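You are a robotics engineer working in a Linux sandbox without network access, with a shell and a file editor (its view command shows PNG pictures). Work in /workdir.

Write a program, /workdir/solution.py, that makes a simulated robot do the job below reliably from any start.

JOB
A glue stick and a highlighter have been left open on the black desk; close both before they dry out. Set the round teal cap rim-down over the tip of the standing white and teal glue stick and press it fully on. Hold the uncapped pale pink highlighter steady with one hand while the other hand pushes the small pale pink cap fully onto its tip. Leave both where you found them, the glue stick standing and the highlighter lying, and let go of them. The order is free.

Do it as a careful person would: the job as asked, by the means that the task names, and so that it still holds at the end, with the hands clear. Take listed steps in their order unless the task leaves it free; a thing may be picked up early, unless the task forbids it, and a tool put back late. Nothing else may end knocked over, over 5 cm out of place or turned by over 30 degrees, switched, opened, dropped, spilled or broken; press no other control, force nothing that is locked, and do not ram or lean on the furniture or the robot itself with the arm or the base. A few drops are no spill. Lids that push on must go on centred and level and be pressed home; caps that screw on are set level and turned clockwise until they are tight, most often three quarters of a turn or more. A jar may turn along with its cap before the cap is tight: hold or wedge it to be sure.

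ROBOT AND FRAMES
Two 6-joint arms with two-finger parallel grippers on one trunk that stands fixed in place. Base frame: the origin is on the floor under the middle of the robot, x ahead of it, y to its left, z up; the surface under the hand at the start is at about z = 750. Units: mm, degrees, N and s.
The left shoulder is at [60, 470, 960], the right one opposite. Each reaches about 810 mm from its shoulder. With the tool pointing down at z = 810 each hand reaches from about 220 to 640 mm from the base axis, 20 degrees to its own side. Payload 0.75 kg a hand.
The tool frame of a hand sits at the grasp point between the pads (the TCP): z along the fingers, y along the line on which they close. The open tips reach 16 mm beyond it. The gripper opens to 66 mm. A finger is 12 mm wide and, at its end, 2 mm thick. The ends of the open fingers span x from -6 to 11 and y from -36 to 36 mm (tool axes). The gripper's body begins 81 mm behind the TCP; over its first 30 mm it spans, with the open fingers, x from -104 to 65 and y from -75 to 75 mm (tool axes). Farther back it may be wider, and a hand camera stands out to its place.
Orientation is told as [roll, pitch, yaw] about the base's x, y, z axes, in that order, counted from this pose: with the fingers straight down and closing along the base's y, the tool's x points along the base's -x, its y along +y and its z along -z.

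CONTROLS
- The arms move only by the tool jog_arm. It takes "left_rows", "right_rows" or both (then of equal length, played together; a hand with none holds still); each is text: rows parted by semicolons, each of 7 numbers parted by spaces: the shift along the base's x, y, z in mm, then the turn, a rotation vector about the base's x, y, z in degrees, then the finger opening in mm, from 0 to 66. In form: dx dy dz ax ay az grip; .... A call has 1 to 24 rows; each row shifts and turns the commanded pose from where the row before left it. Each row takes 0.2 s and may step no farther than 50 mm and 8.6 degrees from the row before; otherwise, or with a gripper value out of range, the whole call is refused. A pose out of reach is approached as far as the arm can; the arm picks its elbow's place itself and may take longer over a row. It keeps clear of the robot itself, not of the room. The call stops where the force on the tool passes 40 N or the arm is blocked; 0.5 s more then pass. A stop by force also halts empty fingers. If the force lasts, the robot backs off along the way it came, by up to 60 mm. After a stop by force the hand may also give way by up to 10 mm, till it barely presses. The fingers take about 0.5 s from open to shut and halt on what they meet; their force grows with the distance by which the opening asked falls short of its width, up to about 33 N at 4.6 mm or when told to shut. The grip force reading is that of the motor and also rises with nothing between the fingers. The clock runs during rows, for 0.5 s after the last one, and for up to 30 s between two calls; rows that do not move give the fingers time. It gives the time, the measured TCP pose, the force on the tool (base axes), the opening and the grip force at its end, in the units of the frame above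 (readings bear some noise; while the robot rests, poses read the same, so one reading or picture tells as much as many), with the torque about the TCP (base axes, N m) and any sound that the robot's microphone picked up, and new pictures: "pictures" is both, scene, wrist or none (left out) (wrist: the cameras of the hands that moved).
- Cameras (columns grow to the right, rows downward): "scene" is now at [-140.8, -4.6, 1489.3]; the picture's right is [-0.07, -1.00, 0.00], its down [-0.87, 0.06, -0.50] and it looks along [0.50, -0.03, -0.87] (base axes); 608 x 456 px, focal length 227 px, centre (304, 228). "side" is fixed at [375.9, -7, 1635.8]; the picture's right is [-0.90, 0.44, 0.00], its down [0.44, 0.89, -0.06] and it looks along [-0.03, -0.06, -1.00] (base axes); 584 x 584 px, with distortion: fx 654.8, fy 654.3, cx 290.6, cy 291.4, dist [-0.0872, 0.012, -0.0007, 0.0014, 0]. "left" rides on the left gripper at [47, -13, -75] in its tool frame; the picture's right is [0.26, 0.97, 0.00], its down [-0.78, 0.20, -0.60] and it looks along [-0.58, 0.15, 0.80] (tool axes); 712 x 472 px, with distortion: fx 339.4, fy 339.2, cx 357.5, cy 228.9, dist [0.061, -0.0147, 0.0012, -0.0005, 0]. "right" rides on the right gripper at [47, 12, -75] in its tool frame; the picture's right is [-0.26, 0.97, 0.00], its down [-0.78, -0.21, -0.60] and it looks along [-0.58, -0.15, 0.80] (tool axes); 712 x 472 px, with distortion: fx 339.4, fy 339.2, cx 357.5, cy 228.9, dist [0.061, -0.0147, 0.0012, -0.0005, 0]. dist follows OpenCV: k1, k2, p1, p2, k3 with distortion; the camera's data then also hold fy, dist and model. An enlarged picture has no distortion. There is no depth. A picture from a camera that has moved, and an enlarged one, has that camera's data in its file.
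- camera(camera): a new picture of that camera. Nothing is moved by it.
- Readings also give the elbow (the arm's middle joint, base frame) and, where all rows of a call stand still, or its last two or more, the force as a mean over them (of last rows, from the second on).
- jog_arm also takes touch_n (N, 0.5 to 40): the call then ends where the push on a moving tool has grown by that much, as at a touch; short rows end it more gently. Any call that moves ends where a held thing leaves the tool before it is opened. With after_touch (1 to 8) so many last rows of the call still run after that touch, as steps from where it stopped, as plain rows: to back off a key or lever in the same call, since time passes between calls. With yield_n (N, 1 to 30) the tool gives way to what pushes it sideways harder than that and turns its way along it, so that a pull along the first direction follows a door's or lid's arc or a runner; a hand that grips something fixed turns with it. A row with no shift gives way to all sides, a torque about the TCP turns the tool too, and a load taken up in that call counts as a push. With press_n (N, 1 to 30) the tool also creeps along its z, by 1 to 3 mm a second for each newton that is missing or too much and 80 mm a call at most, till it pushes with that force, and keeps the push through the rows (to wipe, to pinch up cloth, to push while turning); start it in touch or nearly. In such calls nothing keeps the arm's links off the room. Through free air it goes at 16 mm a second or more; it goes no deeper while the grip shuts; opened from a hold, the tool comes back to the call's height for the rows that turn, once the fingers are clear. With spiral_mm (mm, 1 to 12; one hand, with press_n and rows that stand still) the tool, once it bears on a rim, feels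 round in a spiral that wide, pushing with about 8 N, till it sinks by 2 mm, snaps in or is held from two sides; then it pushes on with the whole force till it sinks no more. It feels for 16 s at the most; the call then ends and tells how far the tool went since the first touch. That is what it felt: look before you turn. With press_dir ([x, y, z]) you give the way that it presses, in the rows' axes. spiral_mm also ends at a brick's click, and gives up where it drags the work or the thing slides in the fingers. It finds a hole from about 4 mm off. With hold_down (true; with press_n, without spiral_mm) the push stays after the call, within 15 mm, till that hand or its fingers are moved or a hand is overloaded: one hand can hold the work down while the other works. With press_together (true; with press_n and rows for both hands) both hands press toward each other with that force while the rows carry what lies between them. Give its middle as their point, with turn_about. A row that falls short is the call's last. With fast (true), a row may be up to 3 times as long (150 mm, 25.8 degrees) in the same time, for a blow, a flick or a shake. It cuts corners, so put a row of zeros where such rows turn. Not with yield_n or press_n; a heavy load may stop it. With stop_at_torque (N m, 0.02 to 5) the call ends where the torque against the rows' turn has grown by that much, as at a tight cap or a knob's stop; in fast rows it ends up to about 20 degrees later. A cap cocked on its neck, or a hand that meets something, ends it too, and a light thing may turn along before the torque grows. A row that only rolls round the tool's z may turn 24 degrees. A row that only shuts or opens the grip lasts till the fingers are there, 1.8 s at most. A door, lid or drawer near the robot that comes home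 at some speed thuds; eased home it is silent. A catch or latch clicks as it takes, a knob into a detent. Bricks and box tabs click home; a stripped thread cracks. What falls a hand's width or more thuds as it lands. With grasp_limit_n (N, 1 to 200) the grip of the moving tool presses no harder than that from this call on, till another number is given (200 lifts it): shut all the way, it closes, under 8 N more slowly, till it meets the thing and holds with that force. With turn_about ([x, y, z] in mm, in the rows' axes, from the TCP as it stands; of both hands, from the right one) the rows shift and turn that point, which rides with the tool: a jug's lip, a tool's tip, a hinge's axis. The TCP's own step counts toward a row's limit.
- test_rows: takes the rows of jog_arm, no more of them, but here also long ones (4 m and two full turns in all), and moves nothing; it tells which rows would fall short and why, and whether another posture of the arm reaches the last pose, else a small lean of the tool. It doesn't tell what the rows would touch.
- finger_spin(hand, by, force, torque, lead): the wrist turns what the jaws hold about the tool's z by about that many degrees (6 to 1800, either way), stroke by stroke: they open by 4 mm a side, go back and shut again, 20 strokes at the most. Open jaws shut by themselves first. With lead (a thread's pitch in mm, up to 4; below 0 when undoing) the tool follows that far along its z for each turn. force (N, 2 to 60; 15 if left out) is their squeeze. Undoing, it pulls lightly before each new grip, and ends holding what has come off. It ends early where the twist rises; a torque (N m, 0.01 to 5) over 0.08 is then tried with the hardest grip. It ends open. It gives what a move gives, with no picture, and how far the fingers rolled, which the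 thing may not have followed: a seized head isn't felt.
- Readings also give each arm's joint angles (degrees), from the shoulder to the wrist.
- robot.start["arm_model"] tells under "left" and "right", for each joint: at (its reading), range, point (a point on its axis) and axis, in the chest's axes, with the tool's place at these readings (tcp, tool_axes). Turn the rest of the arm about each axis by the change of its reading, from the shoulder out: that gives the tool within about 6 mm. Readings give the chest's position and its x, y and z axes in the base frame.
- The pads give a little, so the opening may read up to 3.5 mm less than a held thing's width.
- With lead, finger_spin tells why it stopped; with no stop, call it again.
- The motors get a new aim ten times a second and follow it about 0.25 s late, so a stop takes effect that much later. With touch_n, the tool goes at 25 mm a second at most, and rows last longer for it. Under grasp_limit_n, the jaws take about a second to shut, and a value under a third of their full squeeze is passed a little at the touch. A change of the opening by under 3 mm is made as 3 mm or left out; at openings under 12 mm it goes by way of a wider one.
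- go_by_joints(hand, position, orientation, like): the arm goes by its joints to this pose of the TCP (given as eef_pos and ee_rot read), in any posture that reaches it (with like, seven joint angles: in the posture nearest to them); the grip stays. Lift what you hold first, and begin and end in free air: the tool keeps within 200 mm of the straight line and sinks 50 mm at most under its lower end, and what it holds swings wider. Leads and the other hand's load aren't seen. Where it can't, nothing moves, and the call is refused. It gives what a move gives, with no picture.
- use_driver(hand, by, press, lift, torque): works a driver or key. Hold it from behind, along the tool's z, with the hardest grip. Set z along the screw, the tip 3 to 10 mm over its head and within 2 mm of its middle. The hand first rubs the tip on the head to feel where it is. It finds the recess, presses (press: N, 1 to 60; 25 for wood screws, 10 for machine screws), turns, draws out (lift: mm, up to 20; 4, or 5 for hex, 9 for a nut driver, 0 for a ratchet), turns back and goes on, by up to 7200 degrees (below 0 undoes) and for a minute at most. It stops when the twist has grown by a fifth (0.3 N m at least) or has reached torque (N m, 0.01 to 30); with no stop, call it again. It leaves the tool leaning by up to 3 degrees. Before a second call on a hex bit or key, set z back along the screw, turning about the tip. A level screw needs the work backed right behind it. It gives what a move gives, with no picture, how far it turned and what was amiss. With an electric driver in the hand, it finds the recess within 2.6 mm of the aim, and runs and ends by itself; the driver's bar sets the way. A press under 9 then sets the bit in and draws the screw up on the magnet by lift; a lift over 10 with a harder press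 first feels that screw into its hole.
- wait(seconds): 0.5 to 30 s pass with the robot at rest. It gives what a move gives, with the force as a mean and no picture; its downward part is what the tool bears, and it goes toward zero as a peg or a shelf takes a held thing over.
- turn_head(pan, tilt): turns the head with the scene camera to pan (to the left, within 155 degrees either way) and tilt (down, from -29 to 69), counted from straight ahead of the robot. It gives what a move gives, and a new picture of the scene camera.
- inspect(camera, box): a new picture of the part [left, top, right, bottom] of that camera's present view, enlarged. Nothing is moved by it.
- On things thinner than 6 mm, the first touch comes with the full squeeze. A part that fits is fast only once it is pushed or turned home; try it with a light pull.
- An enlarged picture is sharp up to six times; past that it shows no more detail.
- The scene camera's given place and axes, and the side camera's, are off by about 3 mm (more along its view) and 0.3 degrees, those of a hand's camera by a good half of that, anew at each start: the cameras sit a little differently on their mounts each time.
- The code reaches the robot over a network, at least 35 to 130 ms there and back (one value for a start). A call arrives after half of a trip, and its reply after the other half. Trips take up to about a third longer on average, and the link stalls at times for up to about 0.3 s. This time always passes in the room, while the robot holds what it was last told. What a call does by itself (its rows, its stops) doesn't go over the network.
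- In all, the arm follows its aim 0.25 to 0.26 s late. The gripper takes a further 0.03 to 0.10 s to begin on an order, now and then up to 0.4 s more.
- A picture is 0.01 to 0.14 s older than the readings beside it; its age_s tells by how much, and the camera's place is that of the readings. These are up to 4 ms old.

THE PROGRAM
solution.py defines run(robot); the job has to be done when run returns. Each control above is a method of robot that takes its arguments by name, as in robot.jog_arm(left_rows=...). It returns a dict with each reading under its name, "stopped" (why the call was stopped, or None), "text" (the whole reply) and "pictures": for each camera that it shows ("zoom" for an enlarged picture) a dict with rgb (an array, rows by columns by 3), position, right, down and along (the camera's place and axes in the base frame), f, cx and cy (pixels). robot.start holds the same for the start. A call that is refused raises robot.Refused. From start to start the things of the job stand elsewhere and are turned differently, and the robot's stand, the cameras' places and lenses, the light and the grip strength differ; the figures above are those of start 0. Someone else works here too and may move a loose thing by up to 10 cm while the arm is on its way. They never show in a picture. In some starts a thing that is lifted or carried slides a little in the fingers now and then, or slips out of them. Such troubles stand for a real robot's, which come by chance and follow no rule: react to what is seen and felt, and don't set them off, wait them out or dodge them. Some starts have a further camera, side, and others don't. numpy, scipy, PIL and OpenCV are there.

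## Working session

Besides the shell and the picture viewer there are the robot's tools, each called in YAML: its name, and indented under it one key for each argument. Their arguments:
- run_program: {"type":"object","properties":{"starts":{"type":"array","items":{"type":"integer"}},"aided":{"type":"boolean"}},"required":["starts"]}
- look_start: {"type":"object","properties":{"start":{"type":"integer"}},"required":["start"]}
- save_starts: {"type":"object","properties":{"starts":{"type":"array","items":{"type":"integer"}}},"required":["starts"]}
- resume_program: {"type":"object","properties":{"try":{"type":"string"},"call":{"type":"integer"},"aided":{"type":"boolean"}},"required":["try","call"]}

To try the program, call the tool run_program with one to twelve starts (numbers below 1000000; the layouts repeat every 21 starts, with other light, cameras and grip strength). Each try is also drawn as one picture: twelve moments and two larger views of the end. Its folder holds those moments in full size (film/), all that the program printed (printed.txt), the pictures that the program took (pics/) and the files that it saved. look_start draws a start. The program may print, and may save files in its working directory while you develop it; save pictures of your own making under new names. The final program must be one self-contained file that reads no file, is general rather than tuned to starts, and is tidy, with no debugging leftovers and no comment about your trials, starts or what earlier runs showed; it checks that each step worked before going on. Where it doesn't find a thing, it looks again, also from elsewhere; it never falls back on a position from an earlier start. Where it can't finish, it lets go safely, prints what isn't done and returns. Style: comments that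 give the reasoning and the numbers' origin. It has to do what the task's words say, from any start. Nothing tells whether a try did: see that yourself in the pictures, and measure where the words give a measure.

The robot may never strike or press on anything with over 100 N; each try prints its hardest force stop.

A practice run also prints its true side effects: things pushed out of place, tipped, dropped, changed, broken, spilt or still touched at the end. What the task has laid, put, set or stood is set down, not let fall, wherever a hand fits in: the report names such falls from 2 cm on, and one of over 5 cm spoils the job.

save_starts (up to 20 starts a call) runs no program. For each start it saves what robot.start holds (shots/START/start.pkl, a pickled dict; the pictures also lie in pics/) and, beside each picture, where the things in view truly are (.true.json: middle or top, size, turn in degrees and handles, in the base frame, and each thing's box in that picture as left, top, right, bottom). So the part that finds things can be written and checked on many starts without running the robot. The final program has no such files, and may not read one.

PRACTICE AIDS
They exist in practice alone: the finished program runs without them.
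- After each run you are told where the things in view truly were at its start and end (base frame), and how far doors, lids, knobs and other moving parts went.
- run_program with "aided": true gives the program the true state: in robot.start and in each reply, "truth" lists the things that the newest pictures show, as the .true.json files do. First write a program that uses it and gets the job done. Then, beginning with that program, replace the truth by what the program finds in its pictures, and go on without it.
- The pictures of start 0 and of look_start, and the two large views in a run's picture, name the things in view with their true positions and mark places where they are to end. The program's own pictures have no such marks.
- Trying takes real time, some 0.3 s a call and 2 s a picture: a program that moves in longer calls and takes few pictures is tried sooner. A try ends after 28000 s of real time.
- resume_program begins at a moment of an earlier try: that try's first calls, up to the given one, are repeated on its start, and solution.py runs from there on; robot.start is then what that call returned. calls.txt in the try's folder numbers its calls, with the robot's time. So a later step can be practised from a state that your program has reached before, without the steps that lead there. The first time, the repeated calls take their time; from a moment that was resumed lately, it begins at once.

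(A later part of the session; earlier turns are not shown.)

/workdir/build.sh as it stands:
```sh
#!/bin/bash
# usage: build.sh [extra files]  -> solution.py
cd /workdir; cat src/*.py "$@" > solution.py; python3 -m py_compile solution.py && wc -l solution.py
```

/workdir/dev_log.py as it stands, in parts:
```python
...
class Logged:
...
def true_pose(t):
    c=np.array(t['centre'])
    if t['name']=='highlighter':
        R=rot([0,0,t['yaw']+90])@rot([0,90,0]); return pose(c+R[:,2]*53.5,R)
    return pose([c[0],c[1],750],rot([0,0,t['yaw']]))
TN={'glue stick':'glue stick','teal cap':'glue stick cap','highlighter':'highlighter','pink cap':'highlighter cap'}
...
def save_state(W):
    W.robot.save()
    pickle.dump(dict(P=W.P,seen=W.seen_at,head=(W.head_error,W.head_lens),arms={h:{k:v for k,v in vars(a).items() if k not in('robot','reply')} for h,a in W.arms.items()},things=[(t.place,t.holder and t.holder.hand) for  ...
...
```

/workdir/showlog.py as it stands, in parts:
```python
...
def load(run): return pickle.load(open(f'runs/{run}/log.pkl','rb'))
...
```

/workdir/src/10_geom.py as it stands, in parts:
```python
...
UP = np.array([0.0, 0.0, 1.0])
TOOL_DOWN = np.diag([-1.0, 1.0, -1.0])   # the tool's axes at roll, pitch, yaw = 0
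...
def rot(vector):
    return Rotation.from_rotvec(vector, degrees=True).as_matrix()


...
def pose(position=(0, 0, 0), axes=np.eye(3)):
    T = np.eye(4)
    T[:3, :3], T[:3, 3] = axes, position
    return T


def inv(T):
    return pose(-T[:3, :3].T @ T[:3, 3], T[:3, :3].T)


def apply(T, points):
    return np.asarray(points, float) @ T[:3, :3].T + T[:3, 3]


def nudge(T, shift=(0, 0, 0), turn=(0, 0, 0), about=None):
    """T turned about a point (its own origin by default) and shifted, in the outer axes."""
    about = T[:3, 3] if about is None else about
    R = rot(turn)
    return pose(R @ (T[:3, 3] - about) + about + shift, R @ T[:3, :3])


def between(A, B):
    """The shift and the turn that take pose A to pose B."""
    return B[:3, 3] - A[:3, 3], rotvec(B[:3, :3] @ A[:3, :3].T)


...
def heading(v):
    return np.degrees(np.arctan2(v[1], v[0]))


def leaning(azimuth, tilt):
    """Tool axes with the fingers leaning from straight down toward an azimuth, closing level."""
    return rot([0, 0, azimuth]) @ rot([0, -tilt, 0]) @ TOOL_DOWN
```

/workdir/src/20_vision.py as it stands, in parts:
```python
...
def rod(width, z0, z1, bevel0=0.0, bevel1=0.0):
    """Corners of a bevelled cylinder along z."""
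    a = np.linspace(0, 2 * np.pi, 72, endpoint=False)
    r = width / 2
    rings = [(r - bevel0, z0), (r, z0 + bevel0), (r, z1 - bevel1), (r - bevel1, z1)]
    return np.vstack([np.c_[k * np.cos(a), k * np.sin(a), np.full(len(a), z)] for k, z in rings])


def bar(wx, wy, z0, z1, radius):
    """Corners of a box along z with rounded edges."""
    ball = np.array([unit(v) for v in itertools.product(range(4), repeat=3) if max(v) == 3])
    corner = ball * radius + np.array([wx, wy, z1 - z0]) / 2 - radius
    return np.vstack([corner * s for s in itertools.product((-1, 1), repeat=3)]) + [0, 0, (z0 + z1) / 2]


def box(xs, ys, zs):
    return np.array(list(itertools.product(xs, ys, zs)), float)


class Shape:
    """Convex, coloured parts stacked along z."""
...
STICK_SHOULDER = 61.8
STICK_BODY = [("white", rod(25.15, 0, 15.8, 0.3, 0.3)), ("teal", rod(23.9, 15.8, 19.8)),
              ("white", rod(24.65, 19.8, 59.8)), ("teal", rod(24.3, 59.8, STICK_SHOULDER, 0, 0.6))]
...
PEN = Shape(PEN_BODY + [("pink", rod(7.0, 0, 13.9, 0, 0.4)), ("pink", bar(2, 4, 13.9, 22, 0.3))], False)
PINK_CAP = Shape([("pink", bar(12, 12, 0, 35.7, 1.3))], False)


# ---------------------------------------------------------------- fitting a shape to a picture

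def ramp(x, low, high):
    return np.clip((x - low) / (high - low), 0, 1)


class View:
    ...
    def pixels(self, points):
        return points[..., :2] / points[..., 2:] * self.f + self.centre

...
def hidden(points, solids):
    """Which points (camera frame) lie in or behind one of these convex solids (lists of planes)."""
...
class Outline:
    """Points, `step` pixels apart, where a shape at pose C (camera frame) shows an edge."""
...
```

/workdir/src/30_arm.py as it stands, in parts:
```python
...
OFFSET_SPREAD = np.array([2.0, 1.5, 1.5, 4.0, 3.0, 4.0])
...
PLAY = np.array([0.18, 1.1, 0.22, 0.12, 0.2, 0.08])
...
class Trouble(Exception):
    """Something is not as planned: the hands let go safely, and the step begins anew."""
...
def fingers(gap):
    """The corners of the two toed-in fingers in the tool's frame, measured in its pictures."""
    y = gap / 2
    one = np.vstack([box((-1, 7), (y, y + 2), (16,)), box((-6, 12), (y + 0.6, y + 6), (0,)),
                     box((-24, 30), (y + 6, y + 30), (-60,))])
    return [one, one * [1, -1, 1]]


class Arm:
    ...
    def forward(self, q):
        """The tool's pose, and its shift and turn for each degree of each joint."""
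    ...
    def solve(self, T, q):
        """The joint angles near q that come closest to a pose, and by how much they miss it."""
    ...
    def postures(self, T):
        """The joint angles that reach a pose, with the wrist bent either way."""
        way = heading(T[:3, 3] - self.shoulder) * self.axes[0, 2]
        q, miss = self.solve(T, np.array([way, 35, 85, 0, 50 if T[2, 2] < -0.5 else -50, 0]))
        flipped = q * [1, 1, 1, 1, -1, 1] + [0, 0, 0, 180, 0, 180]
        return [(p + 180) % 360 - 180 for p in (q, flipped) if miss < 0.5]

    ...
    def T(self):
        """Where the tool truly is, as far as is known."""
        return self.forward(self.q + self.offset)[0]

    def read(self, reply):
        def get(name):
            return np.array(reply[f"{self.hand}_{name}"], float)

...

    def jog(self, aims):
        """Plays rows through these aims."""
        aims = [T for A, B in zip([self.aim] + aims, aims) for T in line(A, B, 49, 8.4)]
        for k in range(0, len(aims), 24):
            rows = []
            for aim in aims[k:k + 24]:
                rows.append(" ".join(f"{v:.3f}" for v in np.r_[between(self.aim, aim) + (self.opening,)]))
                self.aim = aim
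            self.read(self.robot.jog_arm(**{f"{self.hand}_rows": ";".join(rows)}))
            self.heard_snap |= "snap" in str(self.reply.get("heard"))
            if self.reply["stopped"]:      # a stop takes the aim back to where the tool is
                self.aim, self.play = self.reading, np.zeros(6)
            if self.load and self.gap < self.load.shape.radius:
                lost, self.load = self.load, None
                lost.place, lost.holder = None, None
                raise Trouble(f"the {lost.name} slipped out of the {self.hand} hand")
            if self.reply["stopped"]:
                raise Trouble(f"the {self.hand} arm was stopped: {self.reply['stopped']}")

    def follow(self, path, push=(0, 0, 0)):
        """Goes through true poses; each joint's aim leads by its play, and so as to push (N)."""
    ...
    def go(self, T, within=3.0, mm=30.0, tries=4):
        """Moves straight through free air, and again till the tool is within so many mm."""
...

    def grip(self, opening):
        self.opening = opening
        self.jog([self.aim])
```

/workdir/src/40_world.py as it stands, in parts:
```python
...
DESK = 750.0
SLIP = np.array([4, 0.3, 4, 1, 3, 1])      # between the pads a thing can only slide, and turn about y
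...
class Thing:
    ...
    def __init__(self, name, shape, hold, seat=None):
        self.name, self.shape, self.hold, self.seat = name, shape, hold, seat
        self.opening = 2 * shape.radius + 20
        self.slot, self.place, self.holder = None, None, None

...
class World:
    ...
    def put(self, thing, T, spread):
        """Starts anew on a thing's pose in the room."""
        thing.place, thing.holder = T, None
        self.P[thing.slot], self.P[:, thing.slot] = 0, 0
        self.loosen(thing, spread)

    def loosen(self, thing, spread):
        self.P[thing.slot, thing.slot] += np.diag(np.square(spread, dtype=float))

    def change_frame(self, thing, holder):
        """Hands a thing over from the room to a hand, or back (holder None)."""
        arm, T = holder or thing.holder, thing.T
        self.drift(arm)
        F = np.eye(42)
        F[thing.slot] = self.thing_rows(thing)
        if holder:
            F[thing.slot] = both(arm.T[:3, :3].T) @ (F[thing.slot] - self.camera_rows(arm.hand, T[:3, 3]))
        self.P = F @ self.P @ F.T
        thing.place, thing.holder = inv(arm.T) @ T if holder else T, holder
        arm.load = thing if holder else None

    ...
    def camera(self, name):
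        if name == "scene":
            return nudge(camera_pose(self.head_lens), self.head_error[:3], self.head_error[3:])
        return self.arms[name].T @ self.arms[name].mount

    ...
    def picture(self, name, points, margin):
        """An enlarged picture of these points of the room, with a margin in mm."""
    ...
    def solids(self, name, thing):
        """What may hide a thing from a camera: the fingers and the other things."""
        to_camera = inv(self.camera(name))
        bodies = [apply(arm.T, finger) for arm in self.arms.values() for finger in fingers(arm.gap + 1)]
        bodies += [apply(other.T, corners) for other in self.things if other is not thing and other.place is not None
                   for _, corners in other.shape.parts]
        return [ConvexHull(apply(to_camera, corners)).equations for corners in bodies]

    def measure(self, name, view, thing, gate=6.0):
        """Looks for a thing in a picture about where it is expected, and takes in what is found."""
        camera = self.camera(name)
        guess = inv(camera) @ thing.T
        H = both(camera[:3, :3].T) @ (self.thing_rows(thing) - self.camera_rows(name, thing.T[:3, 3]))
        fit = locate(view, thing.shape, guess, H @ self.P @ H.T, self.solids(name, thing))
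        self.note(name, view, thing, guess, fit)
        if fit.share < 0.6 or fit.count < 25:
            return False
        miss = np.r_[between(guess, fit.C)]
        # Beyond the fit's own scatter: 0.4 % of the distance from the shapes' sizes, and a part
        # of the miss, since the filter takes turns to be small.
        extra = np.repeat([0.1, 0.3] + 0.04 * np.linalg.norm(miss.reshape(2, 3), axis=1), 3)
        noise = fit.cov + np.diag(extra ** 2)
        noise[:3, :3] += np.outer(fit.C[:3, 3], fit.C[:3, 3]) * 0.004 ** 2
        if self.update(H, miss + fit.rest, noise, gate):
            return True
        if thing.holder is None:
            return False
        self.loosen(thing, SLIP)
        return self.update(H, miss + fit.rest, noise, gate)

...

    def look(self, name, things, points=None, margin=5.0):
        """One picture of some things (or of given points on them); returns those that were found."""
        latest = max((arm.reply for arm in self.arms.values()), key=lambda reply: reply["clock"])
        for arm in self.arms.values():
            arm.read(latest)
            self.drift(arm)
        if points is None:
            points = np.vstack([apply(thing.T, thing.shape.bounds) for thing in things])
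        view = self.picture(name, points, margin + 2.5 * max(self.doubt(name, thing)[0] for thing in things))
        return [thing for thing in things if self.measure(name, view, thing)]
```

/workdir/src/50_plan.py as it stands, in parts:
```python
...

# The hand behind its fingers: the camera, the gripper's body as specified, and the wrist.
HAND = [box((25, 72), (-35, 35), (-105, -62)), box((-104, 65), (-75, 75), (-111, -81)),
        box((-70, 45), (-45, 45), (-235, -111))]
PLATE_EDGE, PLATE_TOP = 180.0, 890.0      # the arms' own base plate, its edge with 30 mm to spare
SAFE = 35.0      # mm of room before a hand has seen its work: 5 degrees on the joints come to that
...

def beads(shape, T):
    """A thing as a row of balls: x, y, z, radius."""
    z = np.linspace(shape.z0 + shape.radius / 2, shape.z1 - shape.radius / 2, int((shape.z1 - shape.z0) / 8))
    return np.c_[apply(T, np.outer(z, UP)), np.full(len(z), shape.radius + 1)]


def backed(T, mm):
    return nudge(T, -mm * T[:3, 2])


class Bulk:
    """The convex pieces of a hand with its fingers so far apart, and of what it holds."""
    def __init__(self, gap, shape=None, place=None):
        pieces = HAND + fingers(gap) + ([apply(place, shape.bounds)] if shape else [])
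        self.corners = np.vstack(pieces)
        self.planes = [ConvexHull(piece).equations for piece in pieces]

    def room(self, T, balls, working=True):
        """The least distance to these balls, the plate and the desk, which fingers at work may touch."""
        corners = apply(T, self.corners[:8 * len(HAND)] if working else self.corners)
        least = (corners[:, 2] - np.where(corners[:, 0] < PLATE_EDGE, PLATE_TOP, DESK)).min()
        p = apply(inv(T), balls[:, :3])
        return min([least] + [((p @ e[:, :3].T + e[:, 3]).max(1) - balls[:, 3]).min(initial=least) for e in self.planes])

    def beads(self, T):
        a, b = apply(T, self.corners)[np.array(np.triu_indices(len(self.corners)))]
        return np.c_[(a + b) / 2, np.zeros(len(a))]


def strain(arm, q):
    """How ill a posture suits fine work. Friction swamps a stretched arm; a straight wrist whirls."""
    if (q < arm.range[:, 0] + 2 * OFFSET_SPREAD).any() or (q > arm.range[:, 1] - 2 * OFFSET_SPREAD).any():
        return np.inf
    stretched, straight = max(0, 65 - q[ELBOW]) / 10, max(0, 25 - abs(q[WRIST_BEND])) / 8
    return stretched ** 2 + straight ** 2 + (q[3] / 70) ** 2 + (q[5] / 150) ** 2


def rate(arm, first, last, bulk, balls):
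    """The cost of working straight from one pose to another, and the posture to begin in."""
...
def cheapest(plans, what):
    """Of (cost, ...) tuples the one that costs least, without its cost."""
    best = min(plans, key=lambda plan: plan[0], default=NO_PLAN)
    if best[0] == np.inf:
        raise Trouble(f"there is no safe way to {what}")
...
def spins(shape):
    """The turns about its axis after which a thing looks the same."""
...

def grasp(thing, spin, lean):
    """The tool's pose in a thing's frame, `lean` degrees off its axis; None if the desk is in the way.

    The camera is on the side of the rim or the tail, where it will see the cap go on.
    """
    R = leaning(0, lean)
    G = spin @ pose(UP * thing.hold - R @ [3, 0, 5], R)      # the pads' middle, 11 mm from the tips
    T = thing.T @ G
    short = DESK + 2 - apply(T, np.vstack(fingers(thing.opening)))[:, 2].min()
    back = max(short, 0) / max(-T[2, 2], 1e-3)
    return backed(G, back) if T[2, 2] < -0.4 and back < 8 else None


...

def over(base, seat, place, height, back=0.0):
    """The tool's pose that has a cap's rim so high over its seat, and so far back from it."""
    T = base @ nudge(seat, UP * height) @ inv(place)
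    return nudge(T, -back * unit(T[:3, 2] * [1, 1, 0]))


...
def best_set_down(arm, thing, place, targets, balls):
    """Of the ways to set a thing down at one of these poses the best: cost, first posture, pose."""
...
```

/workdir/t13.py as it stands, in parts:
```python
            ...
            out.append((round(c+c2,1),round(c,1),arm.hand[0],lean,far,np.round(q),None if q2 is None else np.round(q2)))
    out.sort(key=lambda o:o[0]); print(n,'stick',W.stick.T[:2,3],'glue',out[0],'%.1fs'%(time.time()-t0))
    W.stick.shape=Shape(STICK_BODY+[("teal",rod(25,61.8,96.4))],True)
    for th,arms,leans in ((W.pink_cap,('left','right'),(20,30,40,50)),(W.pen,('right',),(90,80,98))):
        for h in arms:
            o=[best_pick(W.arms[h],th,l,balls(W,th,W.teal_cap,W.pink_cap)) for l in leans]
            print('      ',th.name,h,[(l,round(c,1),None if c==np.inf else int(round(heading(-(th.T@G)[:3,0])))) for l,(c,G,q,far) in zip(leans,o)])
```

View /workdir/my/a.png

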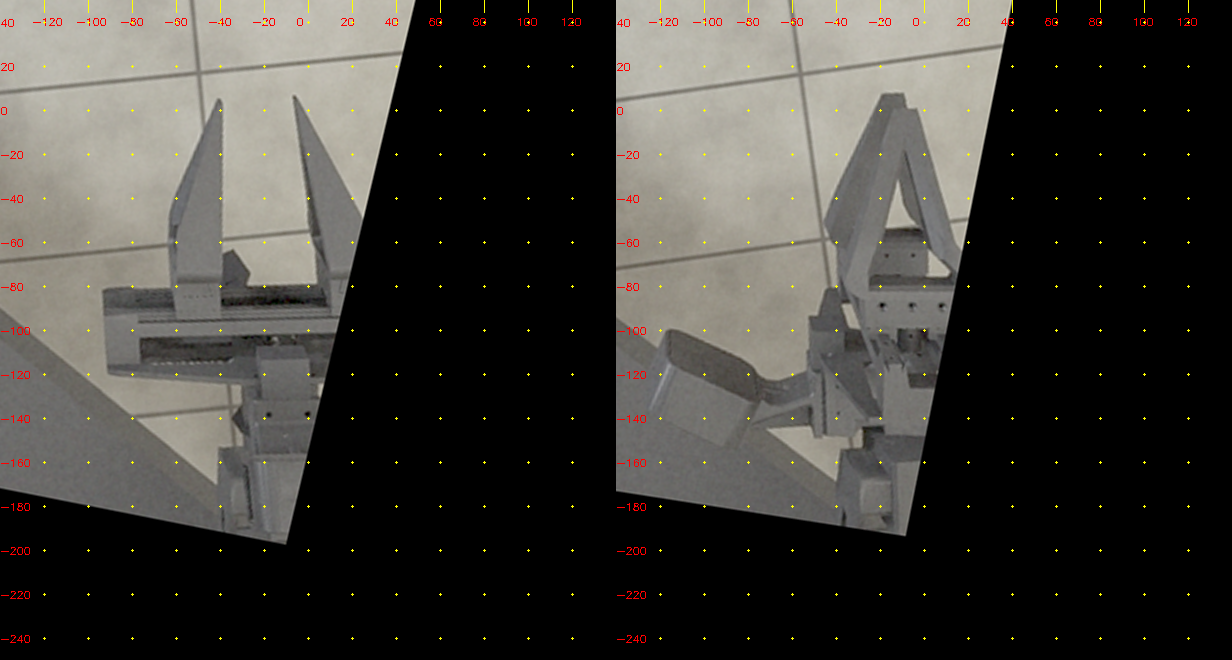

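```bash
cd /workdir && python3 - <<'E'
s=open('src/50_plan.py').read()
s=s.replace(s[s.index("# The hand behind"):s.index("PLATE_EDGE")],'''# The hand behind its fingers, measured in pictures of it: rail, two camera mounts and wrist.
HAND = [box((-24, 24), (-75, 75), (-112, -74)), box((20, 68), (-28, 28), (-112, -66)),
        box((-108, -20), (-25, 25), (-142, -90)), box((-35, 35), (-35, 35), (-235, -112))]
''')
s=s.replace(s[s.index("def beads("):s.index("def backed")],'''def skin(shape, T):
    """Points, some 6 mm apart, on the sides of a thing at pose T."""
    a = np.arange(16) * np.pi / 8
    ring = np.c_[np.cos(a), np.sin(a), 0 * a]
    ring *= shape.radius / (1 if shape.is_round else abs(ring).max(1, keepdims=True))
    return apply(T, np.vstack([ring + UP * z for z in np.linspace(shape.z0, shape.z1, int(shape.z1 - shape.z0) // 6)]))


''')
s=s.replace(s[s.index("    def room("):s.index("def strain")],'''    def room(self, T, others, working=True):
        """The least distance to these points, the plate and the desk, which fingers at work may touch."""
        corners = apply(T, self.corners[:8 * len(HAND)] if working else self.corners)
        least = (corners[:, 2] - np.where(corners[:, 0] < PLATE_EDGE, PLATE_TOP, DESK)).min()
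        p = apply(inv(T), others)
        return min((p @ e[:, :3].T + e[:, 3]).max(1).min(initial=least) for e in self.planes)

    def skin(self, T):
        return apply(T, self.corners)[np.array(np.triu_indices(len(self.corners)))].mean(0)


''')
s=s.replace("balls","others")
open('src/50_plan.py','w').write(s)
s=open('t13.py').read().replace("beads(","skin(").replace("out[0],","out[0] if out else None,").replace("(('left','right'),","(('left',),")
s=s.replace("(W.pink_cap,('left','right')","(W.pink_cap,('left',)")
s=s.replace("print('      ',th.name,h,[(l,round(c,1),None if c==np.inf else int(round(heading(-(th.T@G)[:3,0])))) for l,(c,G,q,far) in zip(leans,o)])","print('      ',th.name,h,' '.join('%d:%.1f@%s'%(l,c,None if c==np.inf else int(round(heading(-(th.T@G)[:3,0])))) for l,(c,G,q,far) in zip(leans,o)),end='')")
s=s.replace("print(n,'stick'","print('\\n',n,'stick'")
open('t13.py','w').write(s)
E
python3 t13.py 2>&1 | sed 's/np.float64//g; s/array//g'
```

```text
 0 stick [494. -74.] glue ((3.6), (1.5), 'l', 41, 100, ([ 54.,  34.,  90., -51.,  32.,  78.]), ([ 49.,  35.,  81.,  15.,  24., -21.])) 2.0s
       pink cap left 20:inf@None 30:7.1@-45 40:4.1@-45 50:8.8@-45       highlighter right 90:0.8@45 80:1.7@45 98:0.7@45
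 1 stick [454. -28.] glue ((1.5), (0.4), 'l', 25, 100, ([42., 28., 91.,  2., 36., -5.]), ([51., 30., 84.,  3., 41., -6.])) 1.8s
       pink cap left 20:5.9@-45 30:2.7@-45 40:4.8@-45 50:8.9@-45       highlighter right 90:4.6@45 80:5.5@45 98:0.8@45
 2 stick [570. -66.] glue ((3.4), (2.6), 'r', 41, 100, ([ 55.,  41.,  77., -36.,  28.,  52.]), ([ 44.,  28.,  94., -32.,  21.,  42.])) 2.1s
       pink cap left 20:inf@None 30:7.1@-45 40:4.1@-45 50:8.8@-45       highlighter right 90:0.3@45 80:0.9@45 98:0.3@45
 3 stick [ 465. -106.] glue ((3.1), (2.6), 'r', 25, 100, ([49., 39., 72., -2., 44.,  5.]), ([ 39.,  16., 108.,   8.,  32., -16.])) 2.1s
       pink cap left 20:inf@None 30:inf@None 40:5.9@-45 50:7.1@-45       highlighter right 90:0.6@45 80:0.6@45 98:0.6@45
 4 stick [418.  16.] glue ((1.9), (1.4), 'l', 33, 100, ([ 33.,  38.,  79.,  32.,  43., -62.]), ([ 52.,  18., 107.,   1.,  22.,  -1.])) 2.0s
       pink cap left 20:inf@None 30:13.0@-45 40:inf@None 50:inf@None       highlighter right 90:2.7@45 80:3.3@45 98:0.7@45
 5 stick [469.   9.] glue ((1.1), (0.5), 'l', 25, 100, ([ 38.,  29.,  89.,  15.,  39., -32.]), ([49., 27., 90., -1., 38.,  3.])) 1.5s
       pink cap left 20:3.4@-45 30:2.7@-45 40:4.8@-45 50:8.9@-45       highlighter right 90:5.6@45 80:inf@None 98:0.3@45
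 6 stick [324. -20.] glue ((0.9), (0.4), 'l', 25, 100, ([48., 28., 91., -2., 36.,  4.]), ([ 62.,  17., 106.,  -1.,  32.,   1.])) 2.1s
       pink cap left 20:inf@None 30:inf@None 40:inf@None 50:inf@None       highlighter right 90:5.6@45 80:inf@None 98:2.2@45
 7 stick [396.  -3.] glue ((1.0), (0.5), 'l', 25, 100, ([ 44.,  21., 104.,  13.,  32., -26.]), ([ 55.,  21., 100.,  -1.,  34.,   1.])) 1.5s
       pink cap left 20:2.1@-45 30:2.8@-45 40:inf@None 50:inf@None       highlighter right 90:5.7@45 80:inf@None 98:0.4@45
 8 stick [436. -18.] glue ((1.3), (0.7), 'l', 33, 100, ([ 37.,  34.,  86.,  24.,  32., -40.]), ([53., 24., 97., -4., 26.,  7.])) 1.5s
       pink cap left 20:inf@None 30:inf@None 40:inf@None 50:inf@None       highlighter right 90:5.6@45 80:inf@None 98:1.0@45
 9 stick [531. -23.] glue ((2.5), (1.5), 'l', 41, 100, ([  23.,   44.,   72.,   45.,   66., -102.]), ([ 49.,  33.,  86., -16.,  22.,  22.])) 1.9s
       pink cap left 20:3.4@-45 30:2.7@-45 40:4.8@-45 50:8.9@-45       highlighter right 90:0.3@45 80:1.2@45 98:0.3@45
 10 stick [393.  37.] glue ((1.0), (0.6), 'l', 25, 100, ([46., 37., 75., -9., 44., 21.]), ([ 52.,  16., 108.,   1.,  31.,  -1.])) 2.0s
       pink cap left 20:inf@None 30:7.1@-45 40:5.5@-45 50:inf@None       highlighter right 90:0.3@45 80:0.9@45 98:0.3@45
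 11 stick [462. -43.] glue ((1.7), (1.0), 'l', 33, 100, ([ 36.,  26., 100.,  30.,  27., -48.]), ([ 49.,  30.,  87.,  10.,  31., -17.])) 1.7s
       pink cap left 20:3.4@-45 30:2.7@-45 40:4.8@-45 50:8.9@-45       highlighter right 90:0.3@45 80:1.9@45 98:0.3@45
 12 stick [392.  69.] glue ((1.4), (1.0), 'l', 25, 100, ([ 30.,  43.,  65.,  26.,  68., -84.]), ([ 52.,  12., 114.,  -4.,  29.,   8.])) 1.9s
       pink cap left 20:3.4@-45 30:2.7@-45 40:4.8@-45 50:8.9@-45       highlighter right 90:0.9@45 80:1.8@45 98:0.4@45
 13 stick [542.  -9.] glue ((2.5), (1.6), 'l', 41, 100, ([ 30.,  36.,  87.,  51.,  37., -82.]), ([ 42.,  33.,  86.,  18.,  22., -25.])) 1.5s
       pink cap left 20:inf@None 30:7.1@-45 40:4.1@-45 50:8.8@-45       highlighter right 90:0.3@45 80:1.1@45 98:0.3@45
 14 stick [388. -28.] glue ((1.5), (1.0), 'l', 33, 100, ([ 38.,  36.,  81.,  31.,  39., -57.]), ([ 55.,  21., 103.,   9.,  24., -13.])) 2.1s
       pink cap left 20:inf@None 30:inf@None 40:inf@None 50:inf@None       highlighter right 90:5.6@45 80:7.6@45 98:0.8@45
 15 stick [449. 107.] glue ((12.2), (10.4), 'r', 50, 130, ([ 40.,  37.,  89.,  70.,  28., -92.]), ([ 63.,  35.,  86., -59.,  20.,  72.])) 1.1s
       pink cap left 20:3.4@-45 30:2.7@-45 40:4.8@-45 50:8.9@-45       highlighter right 90:0.3@45 80:1.2@45 98:0.3@45
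 16 stick [380.  44.] glue ((1.2), (0.8), 'l', 25, 100, ([ 32.,  37.,  76.,  25.,  56., -70.]), ([ 52.,  14., 111.,   2.,  30.,  -4.])) 2.1s
       pink cap left 20:4.0@-45 30:inf@None 40:inf@None 50:inf@None       highlighter right 90:4.0@45 80:4.9@45 98:0.9@45
 17 stick [358.  13.] glue ((0.9), (0.4), 'l', 25, 100, ([42., 28., 91.,  2., 36., -5.]), ([ 57.,  16., 108.,   0.,  31.,  -0.])) 2.1s
       pink cap left 20:inf@None 30:inf@None 40:inf@None 50:inf@None       highlighter right 90:5.6@45 80:inf@None 98:2.3@45
 18 stick [375.  18.] glue ((0.9), (0.5), 'l', 25, 100, ([42., 37., 76.,  2., 42., -4.]), ([ 53.,  17., 107.,   7.,  32., -13.])) 2.2s
       pink cap left 20:inf@None 30:7.4@-45 40:8.5@-45 50:inf@None       highlighter right 90:0.5@45 80:5.4@45 98:0.3@45
 19 stick [445.  59.] glue ((6.7), (4.9), 'l', 50, 100, ([  23.,   44.,   79.,   62.,   53., -105.]), ([ 71.,  46.,  67., -51.,  79., 110.])) 1.9s
       pink cap left 20:inf@None 30:7.1@-45 40:4.1@-45 50:8.8@-45       highlighter right 90:0.3@45 80:0.9@45 98:0.3@45
 20 stick [439.  67.] glue ((5.5), (4.6), 'r', 41, 100, ([ 38.,  44.,  71.,  41.,  37., -64.]), ([ 61.,  30.,  91., -34.,  24.,  47.])) 1.9s
       pink cap left 20:inf@None 30:7.1@-45 40:4.1@-45 50:8.8@-45       highlighter right 90:0.3@45 80:0.9@45 98:0.3@45
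```

```bash
cd /workdir && python3 - <<'E'
s=open('src/30_arm.py').read()
s=s.replace('''            self.read(self.robot.jog_arm(**{f"{self.hand}_rows": ";".join(rows)}))
            self.heard_snap |= "snap" in str(self.reply.get("heard"))
            if self.reply["stopped"]:      # a stop takes the aim back to where the tool is
                self.aim, self.play = self.reading, np.zeros(6)
            if self.load and self.gap < self.load.shape.radius:
                lost, self.load = self.load, None
                lost.place, lost.holder = None, None
                raise Trouble(f"the {lost.name} slipped out of the {self.hand} hand")
            if self.reply["stopped"]:
                raise Trouble(f"the {self.hand} arm was stopped: {self.reply['stopped']}")
''','''            self.check(self.robot.jog_arm(**{f"{self.hand}_rows": ";".join(rows)}))
''')
s=s.replace('''    def jog(self, aims):''','''    def check(self, reply):
        """Takes in the reply to a move, which must have run to its end with the load still held."""
        self.read(reply)
        self.heard_snap |= "snap" in str(reply.get("heard"))
        if reply["stopped"]:      # a stop takes the aim back to where the tool is
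            self.aim, self.play = self.reading, np.zeros(6)
        if self.load and self.gap < self.load.shape.radius:
            lost, self.load = self.load, None
            lost.place, lost.holder = None, None
            raise Trouble(f"the {lost.name} slipped out of the {self.hand} hand")
        if reply["stopped"]:
            raise Trouble(f"the {self.hand} arm was stopped: {reply['stopped']}")

    def jog(self, aims):''')
s=s.replace('''    def grip(self, opening):''','''    def swing_to(self, q):
        """Goes to these true joint angles by the joints: on a straight line the wrist might flip."""
        q = q - self.offset
        aim = nudge(self.forward(q)[0], *self.sag)
        angles = Rotation.from_matrix(aim[:3, :3] @ TOOL_DOWN).as_euler("xyz", degrees=True)
        try:
            reply = self.robot.go_by_joints(hand=self.hand, position=aim[:3, 3].tolist(), orientation=angles.tolist(),
                                            like=np.insert(q, 2, 0).tolist())
        except self.robot.Refused as why:
            raise Trouble(f"the {self.hand} arm cannot get there: {why}")
        self.aim, self.play = aim, np.clip(q - self.q, -PLAY, PLAY)
        self.check(reply)
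        self.sag = between(self.forward(self.q + self.play)[0], self.aim)

    def grip(self, opening):''')
open('src/30_arm.py','w').write(s)

s=open('src/20_vision.py').read()
s=s.replace('''PINK_CAP = Shape([("pink", bar(12, 12, 0, 35.7, 1.3))], False)
''','''PINK_CAP = Shape([("pink", bar(12, 12, 0, 35.7, 1.3))], False)
CLOSED_STICK = Shape(STICK_BODY + [("teal", rod(25.0, STICK_SHOULDER, STICK_SHOULDER + 34.6, 0.1, 1.1))], True)
CLOSED_PEN = Shape([("pink", bar(12, 12, -129, 35.7, 1.3))], False)
''')
s+='''

def search(view, shape, poses, spots, solids):
    """The likeliest of these poses, moved to any of these spots: the shape's colours within its
    outline, and not outside it, where the dark desk should be."""
    to_camera = inv(view.T)
    dark = 1 - ramp(view.rgb.max(2), 1.5 * view.dark + 15, 2.2 * view.dark + 30)
    gap = 3 * view.f / apply(to_camera, spots.mean(0) + poses[0][:3, 3])[2]      # 3 mm, in pixels

    def sample(image, at):
        return map_coordinates(image, at.T[::-1], order=0).T

    middles = apply(to_camera, spots + apply(poses[0], shape.middle))
    coloured = np.max([view.colour[colour] for colour, _ in shape.parts], 0)
    spots = spots[(sample(coloured, view.pixels(middles)) > 0.4) & (middles[:, 2] > 50) & ~hidden(middles, solids)
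                  & (sample(cv2.blur(dark, (int(16 * gap),) * 2), view.pixels(middles)) > 0.15)]
    scores = np.zeros((len(poses), len(spots)))
    for score, T in zip(scores, poses if len(spots) else []):
        edge = Outline(view, shape, to_camera @ nudge(T, spots.mean(0)), [], 2 * gap)
        at = view.pixels(apply(to_camera, spots[:, None] + apply(T, edge.points)))
        for colour in set(edge.colours):
            mine, image = edge.colours == colour, view.colour[colour]
            inner, outer = (at[:, mine] + k * gap * edge.normals[mine] for k in (-1, 1))
            fit = sample(image, inner) * (1 - sample(image, outer)) * (0.6 + 0.4 * sample(dark, outer))
            score += fit.sum(1) / len(mine)
    best = []
    while len(best) < 3 and scores.max(initial=0) > 0.3:
        k, spot = np.unravel_index(scores.argmax(), scores.shape)
        best.append(nudge(poses[k], spots[spot]))
        scores[:, np.linalg.norm(spots - spots[spot], axis=1) < 12] = 0
    return best
'''
open('src/20_vision.py','w').write(s)

s=open('src/40_world.py').read()
s=s.replace("self.slot, self.place, self.holder = None, None, None","self.slot, self.place, self.holder, self.home = None, None, None, None")
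open('src/40_world.py','w').write(s)

s=open('src/50_plan.py').read()
s=s.replace(s[s.index("def grasp("):s.index("def over(")],'''def standing(shape, headings=range(0, 90, 15)):
    return [pose(UP * (DESK - shape.z0), rot(UP * k)) for k in ([0] if shape.is_round else headings)]


def lying(shape, headings):
    axes = [rot(UP * k) @ rot([0, 90, 0]) for k in headings]
    return [pose(UP * (DESK + shape.radius) - R @ shape.middle, R) for R in axes]


def grasp(thing, T, spin, lean):
    """The tool's pose in the frame of a thing at T, `lean` degrees off its axis, clear of the desk.

    The camera is on the side of the rim or the tail, where it will see the cap go on.
    """
    R = leaning(0, lean)
    G = spin @ pose(UP * thing.hold - R @ [3, 0, 5], R)      # the pads' middle, 11 mm from the tips
    steep = -(T @ G)[2, 2]
    short = DESK + 2 - apply(T @ G, np.vstack(fingers(thing.opening)))[:, 2].min()
    return backed(G, max(short, 0) / steep) if steep > 0.5 and short < 8 * steep else None


def best_pick(arm, thing, T, lean, others):
    """The best grasp with this lean on a thing at T: cost, grasp, first posture, how far back that is."""
    bulk, best = Bulk(thing.opening), (np.inf, None, None, None)
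    for G in (grasp(thing, T, spin, lean) for spin in spins(thing.shape)):
        if G is not None:
            far = next((mm for mm in (100, 130, 160) if bulk.room(backed(T @ G, mm), others) > SAFE), 190)
            cost, q = rate(arm, backed(T @ G, far), T @ G, bulk, others)
            if cost < best[0]:
                best = cost, G, q, far
    return best


''')
open('src/50_plan.py','w').write(s)
E
cat > src/60_moves.py <<'E'


# ---------------------------------------------------------------- finding, taking and setting down

AREA = box((190, 700), (-330, 260), (DESK,))      # the part of the desk that either hand can reach


class Hands(World):
    """The moves that the job is made of."""

    def others(self, *leave_out, arm=None):
        """Points on what a hand must keep clear of: the things, and the hand that is not `arm`."""
        points = [skin(thing.shape, thing.T) for thing in self.things
                  if thing.place is not None and thing not in leave_out]
        points += [Bulk(other.gap).skin(other.T) for other in self.arms.values() if arm not in (None, other)]
        return np.vstack(points + [np.zeros((0, 3))])

    def travel(self, arm, q):
        """Goes to a posture by the joints, no higher than it takes to clear everything."""
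        bulk = Bulk(arm.gap, arm.load.shape, arm.load.place) if arm.load else Bulk(max(arm.gap, arm.opening))
        others = self.others(arm.load, arm=arm)
        ends = [(arm.forward(p)[0], p) for p in (arm.q + arm.offset, q)]
        for height in np.arange(DESK + 30, DESK + 350, 20):
            a, b = (arm.solve(nudge(T, UP * max(0, height - T[2, 3])), p)[0] for T, p in ends)
            if min(bulk.room(arm.forward(p)[0], others, working=False) for p in np.linspace(a, b, 25)) > SAFE:
                break
        if abs(a - ends[0][1]).max() > 0.5 or not arm.load:
            arm.go(arm.forward(a)[0], 15, 15, tries=2)
        arm.swing_to(b)

    def park(self, arm):
        """Takes a hand up and aside, out of the head camera's view of the desk."""
        side = np.sign(arm.shoulder[1])
        T = pose([300, 330 * side, 1000], leaning(-30 * side, 10))
        if np.linalg.norm(np.r_[between(arm.T, T)]) > 50:
            self.travel(arm, min(arm.postures(T), key=lambda q: strain(arm, q)))

    def find(self, camera, view, thing, poses):
        """Searches a wide picture for a thing, and checks what looks like it in an enlarged one."""
        low, high = AREA.min(0), AREA.max(0)
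        spots = box(np.arange(low[0], high[0], 3), np.arange(low[1], high[1], 3), (0,))
        for T in search(view, thing.shape, poses, spots, self.solids(camera, thing)):
            self.put(thing, T, [4, 4, 0.3, 0.1, 0.1, 6])
            if self.look(camera, [thing], least=0.7):
                return True
        thing.place = None
        return False

    def sight(self, arm, thing, anew=False):
        """Finds a thing with a hand's camera. After a long way the arm may be farther off than thought."""
        for _ in range(2):
            if thing in self.look(arm.hand, [arm.load, thing] if arm.load else [thing]):
                return
            if anew:
                self.doubt_arm(arm)
        raise Trouble(f"the {thing.name} is not where it was")

    def pick(self, arm, thing, G, q, far):
        """Comes in along the fingers' line, looking at every half of the way, and takes hold."""
        arm.opening = thing.opening
        self.travel(arm, q)
        for back in np.geomspace(far, 28, 3 + (far > 130)):
            arm.go(backed(thing.T @ G, back), 5 if back == far else 1.5)
            self.sight(arm, thing, back == far)
        for _ in range(2):
            arm.go(thing.T @ G, 1.2, 6, tries=3)
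            self.look(arm.hand, [thing])
            if np.linalg.norm(between(arm.T, thing.T @ G)[0]) < 2.5:
                break
        arm.grip(0)
        if not -4.5 < arm.gap - 2 * thing.shape.radius < 1:      # the pads give by up to 3.5 mm
            raise Trouble(f"the {arm.hand} hand missed the {thing.name}")
        thing.taken = thing.T, arm.offset
        self.change_frame(thing, arm)
        self.loosen(thing, [0.5, 2, 0.7, 2, 1, 2])      # closing fingers centre and square it
        self.look(arm.hand, [thing])

    def lower(self, arm, T):
        """Brings the load to pose T on the desk, whose height shows when the hand stops following."""
        self.loosen(arm.load, SLIP / 5)
        self.look(arm.hand, [arm.load])
        goal = T @ inv(arm.load.place)
        arm.go(nudge(goal, 20 * UP), 2, 15)
        for height in range(15, -30, -5):
            before = arm.T[2, 3]
            arm.follow([nudge(goal, height * UP)])
            # Friction alone holds a hand up to 7 mm over its aim.
            if arm.T[2, 3] > max(goal[2, 3] + height + 8, before - 2):
                break
        arm.follow([nudge(goal, (arm.T[2, 3] - goal[2, 3] - 3) * UP)])

    def let_go(self, arm):
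        """Opens the fingers and draws them back the way they point."""
        thing = arm.load
        self.change_frame(thing, None)
        arm.grip(thing.opening)
        arm.go(backed(arm.T, 50), mm=10, tries=1)

    def set_down(self, arm, targets):
        thing = arm.load
        q, T = cheapest([best_set_down(arm, thing, thing.place, targets, self.others(thing))], f"put the {thing.name} down")
        self.travel(arm, q)
        self.lower(arm, T)
        self.let_go(arm)
E
python3 - <<'E'
s=open('/workdir/src/40_world.py').read()
s=s.replace("self.slot, self.place, self.holder, self.home = None, None, None, None","self.slot, self.place, self.holder, self.taken = None, None, None, None")
s=s.replace("    def change_frame(",'''    def doubt_arm(self, arm):
        slot = self.slot[arm.hand]
        self.P[slot, slot] += np.diag(OFFSET_SPREAD ** 2)

    def change_frame(''')
s=s.replace("def measure(self, name, view, thing, gate=6.0):","def measure(self, name, view, thing, least, gate=6.0):").replace("fit.share < 0.6 or","fit.share < least or")
s=s.replace("points=None, margin=5.0):","points=None, least=0.6):").replace("margin + 2.5 * max","5 + 2.5 * max").replace("self.measure(name, view, thing)]","self.measure(name, view, thing, least)]")
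open('/workdir/src/40_world.py','w').write(s)
s=open('/workdir/src/50_plan.py').read()
s=s.replace('''        self.corners = np.vstack(pieces)
''','''        self.corners, self.pieces = np.vstack(pieces), pieces
''').replace('''        return apply(T, self.corners)[np.array(np.triu_indices(len(self.corners)))].mean(0)
''','''        return apply(T, np.vstack([piece[np.array(np.triu_indices(len(piece)))].mean(0) for piece in self.pieces]))
''')
open('/workdir/src/50_plan.py','w').write(s)
E
cat > exp.py <<'E'
def run(robot):
    R=Logged(robot); W=Hands(R)
    try:
        for a in W.arms.values(): W.park(a); print(a.q,a.reading[:3,3],a.sag,a.reply['clock'])
        W.head_lens=R.turn_head(pan=0,tilt=52)['pictures']['scene']
        R.log[-1][1]['truth0']=dict(R.truth)
        view=W.picture('scene',AREA,0)
        for t in W.things:
            T=true_pose(R.truth[TN[t.name]]); W.picture('scene',apply(T,t.shape.bounds),15)
    finally: save_state(W)
E
./build.sh dev_log.py exp.py
```

```text
1008 solution.py
```

run_program:
  starts: [1,2]
  aided: true

```text
start 1: the program ran to its end; ended at 7 s after 10 calls; force stops 0; side effects: none; picture: runs/018_start1/film.png
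truly, at the start (base frame, mm): glue stick middle [454.0, -28.0, 791.0], turned 95.0 degrees; highlighter middle [329.0, -81.0, 756.0], turned -45.0 degrees; glue stick cap middle [488.0, 78.0, 767.0], turned -135.0 degrees; highlighter cap middle [382.0, -71.0, 768.0], turned -135.0 degrees; review notepad middle [443.0, -305.0, 752.0], turned -134.0 degrees; bead bracelet middle [520.0, -200.0, 755.0], turned -135.0 degrees; flower ruler middle [513.0, -266.0, 751.0], turned -134.0 degrees; chilli sticker sheet middle [367.0, -395.0, 750.0], its own corners [[345.0, -289.0, 750.0], [260.0, -377.0, 751.0], [389.0, -501.0, 750.0], [474.0, -413.0, 750.0]], 100% lying open; reading sticker middle [574.0, -158.0, 750.0], turned -135.0 degrees; tube cap middle [351.0, -457.0, 764.0], turned 42.0 degrees; bouquet sticker middle [573.0, -241.0, 750.0], turned -135.0 degrees; blossom note pack middle [626.0, -104.0, 751.0], turned -135.0 degrees; eye patch sachet middle [272.0, -463.0, 754.0], turned -130.0 degrees; dark rose sticker middle [540.0, -349.0, 750.0], turned -135.0 degrees; cushion sticker middle [511.0, -387.0, 750.0], turned -135.0 degrees; library card sticker middle [613.0, -203.0, 750.0], turned -135.0 degrees
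truly, at the end (base frame, mm): glue stick middle [454.0, -28.0, 791.0], turned 95.0 degrees; highlighter middle [329.0, -81.0, 756.0], turned -45.0 degrees; chilli sticker sheet middle [367.0, -395.0, 750.0], its own corners [[345.0, -289.0, 750.0], [260.0, -377.0, 751.0], [389.0, -501.0, 750.0], [474.0, -413.0, 750.0]], 100% lying open; tube cap middle [351.0, -457.0, 764.0], turned 42.0 degrees; eye patch sachet middle [272.0, -463.0, 754.0], turned -130.0 degrees; review notepad middle [443.0, -305.0, 752.0], turned -134.0 degrees; hand cream tube middle [388.0, -499.0, 760.0], turned 42.0 degrees; cushion sticker middle [511.0, -387.0, 750.0], turned -135.0 degrees; face mask sachet middle [216.0, -533.0, 751.0], turned -133.0 degrees; flower ruler middle [513.0, -266.0, 751.0], turned -134.0 degrees; lip mask sachet middle [359.0, -549.0, 752.0], turned -134.0 degrees; dark rose sticker middle [540.0, -349.0, 750.0], turned -135.0 degrees; bead bracelet middle [520.0, -200.0, 755.0], turned -135.0 degrees; highlighter cap middle [382.0, -71.0, 768.0], turned -135.0 degrees; index tab pack middle [487.0, -520.0, 751.0], turned -136.0 degrees; tweezer arm middle [538.0, -443.0, 754.0], turned to -0.0 degrees (shut 0.0, open 3.0)
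truly, parts that move: tweezer arm turns from 0 (shut) to 3 (open) degrees: -0 at the start, -0 to -0 on the way, -0 at the end
[ 30.5  -19.02 122.8   -0.17  67.87   0.42] [300.5 329.1 993.9] (array([-0.25, -0.71,  1.88]), array([-0.45, -0.34,  0.02])) 2.5
[ 30.46 -19.04 122.71  -0.19  68.08   0.59] [ 300.4 -329.1  994.3] (array([0.19, 0.13, 1.49]), array([ 0.32, -0.53,  0.26])) 4.9

start 2: the program ran to its end; ended at 6 s after 10 calls; force stops 0; side effects: none; picture: runs/018_start2/film.png
truly, at the start (base frame, mm): glue stick middle [570.0, -66.0, 791.0], turned -123.0 degrees; highlighter middle [364.0, -116.0, 756.0], turned -45.0 degrees; highlighter cap middle [417.0, -106.0, 768.0], turned -135.0 degrees; review notepad middle [478.0, -340.0, 752.0], turned -134.0 degrees; glue stick cap middle [523.0, 42.0, 767.0], turned -135.0 degrees; bead bracelet middle [556.0, -236.0, 755.0], turned -135.0 degrees; flower ruler middle [548.0, -302.0, 751.0], turned -134.0 degrees; chilli sticker sheet middle [402.0, -430.0, 750.0], its own corners [[381.0, -324.0, 750.0], [295.0, -413.0, 751.0], [424.0, -537.0, 750.0], [510.0, -448.0, 750.0]], 100% lying open; reading sticker middle [610.0, -194.0, 750.0], turned -135.0 degrees; bouquet sticker middle [608.0, -277.0, 750.0], turned -135.0 degrees; tube cap middle [387.0, -492.0, 764.0], turned 42.0 degrees; dark rose sticker middle [576.0, -384.0, 750.0], turned -135.0 degrees; cushion sticker middle [547.0, -422.0, 750.0], turned -135.0 degrees; eye patch sachet middle [307.0, -498.0, 754.0], turned -130.0 degrees; library card sticker middle [648.0, -239.0, 750.0], turned -135.0 degrees; blossom note pack middle [662.0, -140.0, 751.0], turned -135.0 degrees
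truly, at the end (base frame, mm): glue stick middle [570.0, -66.0, 791.0], turned -123.0 degrees; highlighter middle [364.0, -116.0, 756.0], turned -45.0 degrees; chilli sticker sheet middle [402.0, -430.0, 750.0], its own corners [[381.0, -324.0, 750.0], [295.0, -413.0, 751.0], [424.0, -537.0, 750.0], [510.0, -448.0, 750.0]], 100% lying open; tube cap middle [387.0, -492.0, 764.0], turned 42.0 degrees; eye patch sachet middle [307.0, -498.0, 754.0], turned -130.0 degrees; review notepad middle [478.0, -340.0, 752.0], turned -134.0 degrees; hand cream tube middle [424.0, -534.0, 760.0], turned 42.0 degrees; highlighter cap middle [417.0, -106.0, 768.0], turned -135.0 degrees; face mask sachet middle [251.0, -568.0, 751.0], turned -133.0 degrees; flower ruler middle [548.0, -302.0, 751.0], turned -134.0 degrees; cushion sticker middle [547.0, -422.0, 750.0], turned -135.0 degrees; bead bracelet middle [556.0, -236.0, 755.0], turned -135.0 degrees; lip mask sachet middle [394.0, -584.0, 752.0], turned -134.0 degrees; dark rose sticker middle [576.0, -384.0, 750.0], turned -135.0 degrees; index tab pack middle [522.0, -556.0, 751.0], turned -136.0 degrees; tweezer arm middle [574.0, -479.0, 754.0], turned to -0.0 degrees (shut 0.0, open 3.0)
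truly, parts that move: tweezer arm turns from 0 (shut) to 3 (open) degrees: -0 at the start, -0 to -0 on the way, -0 at the end
[ 30.51 -19.09 122.98   0.12  67.75   0.52] [299.8 328.3 993.4] (array([0.5, 0.2, 2.4]), array([-0.16, -0.51, -0.15])) 2.8
[ 30.32 -19.07 122.87   0.02  67.85   0.46] [ 300.7 -329.1  993.9] (array([-0.45,  0.71,  1.89]), array([ 0.28, -0.44,  0.26])) 5.0
```

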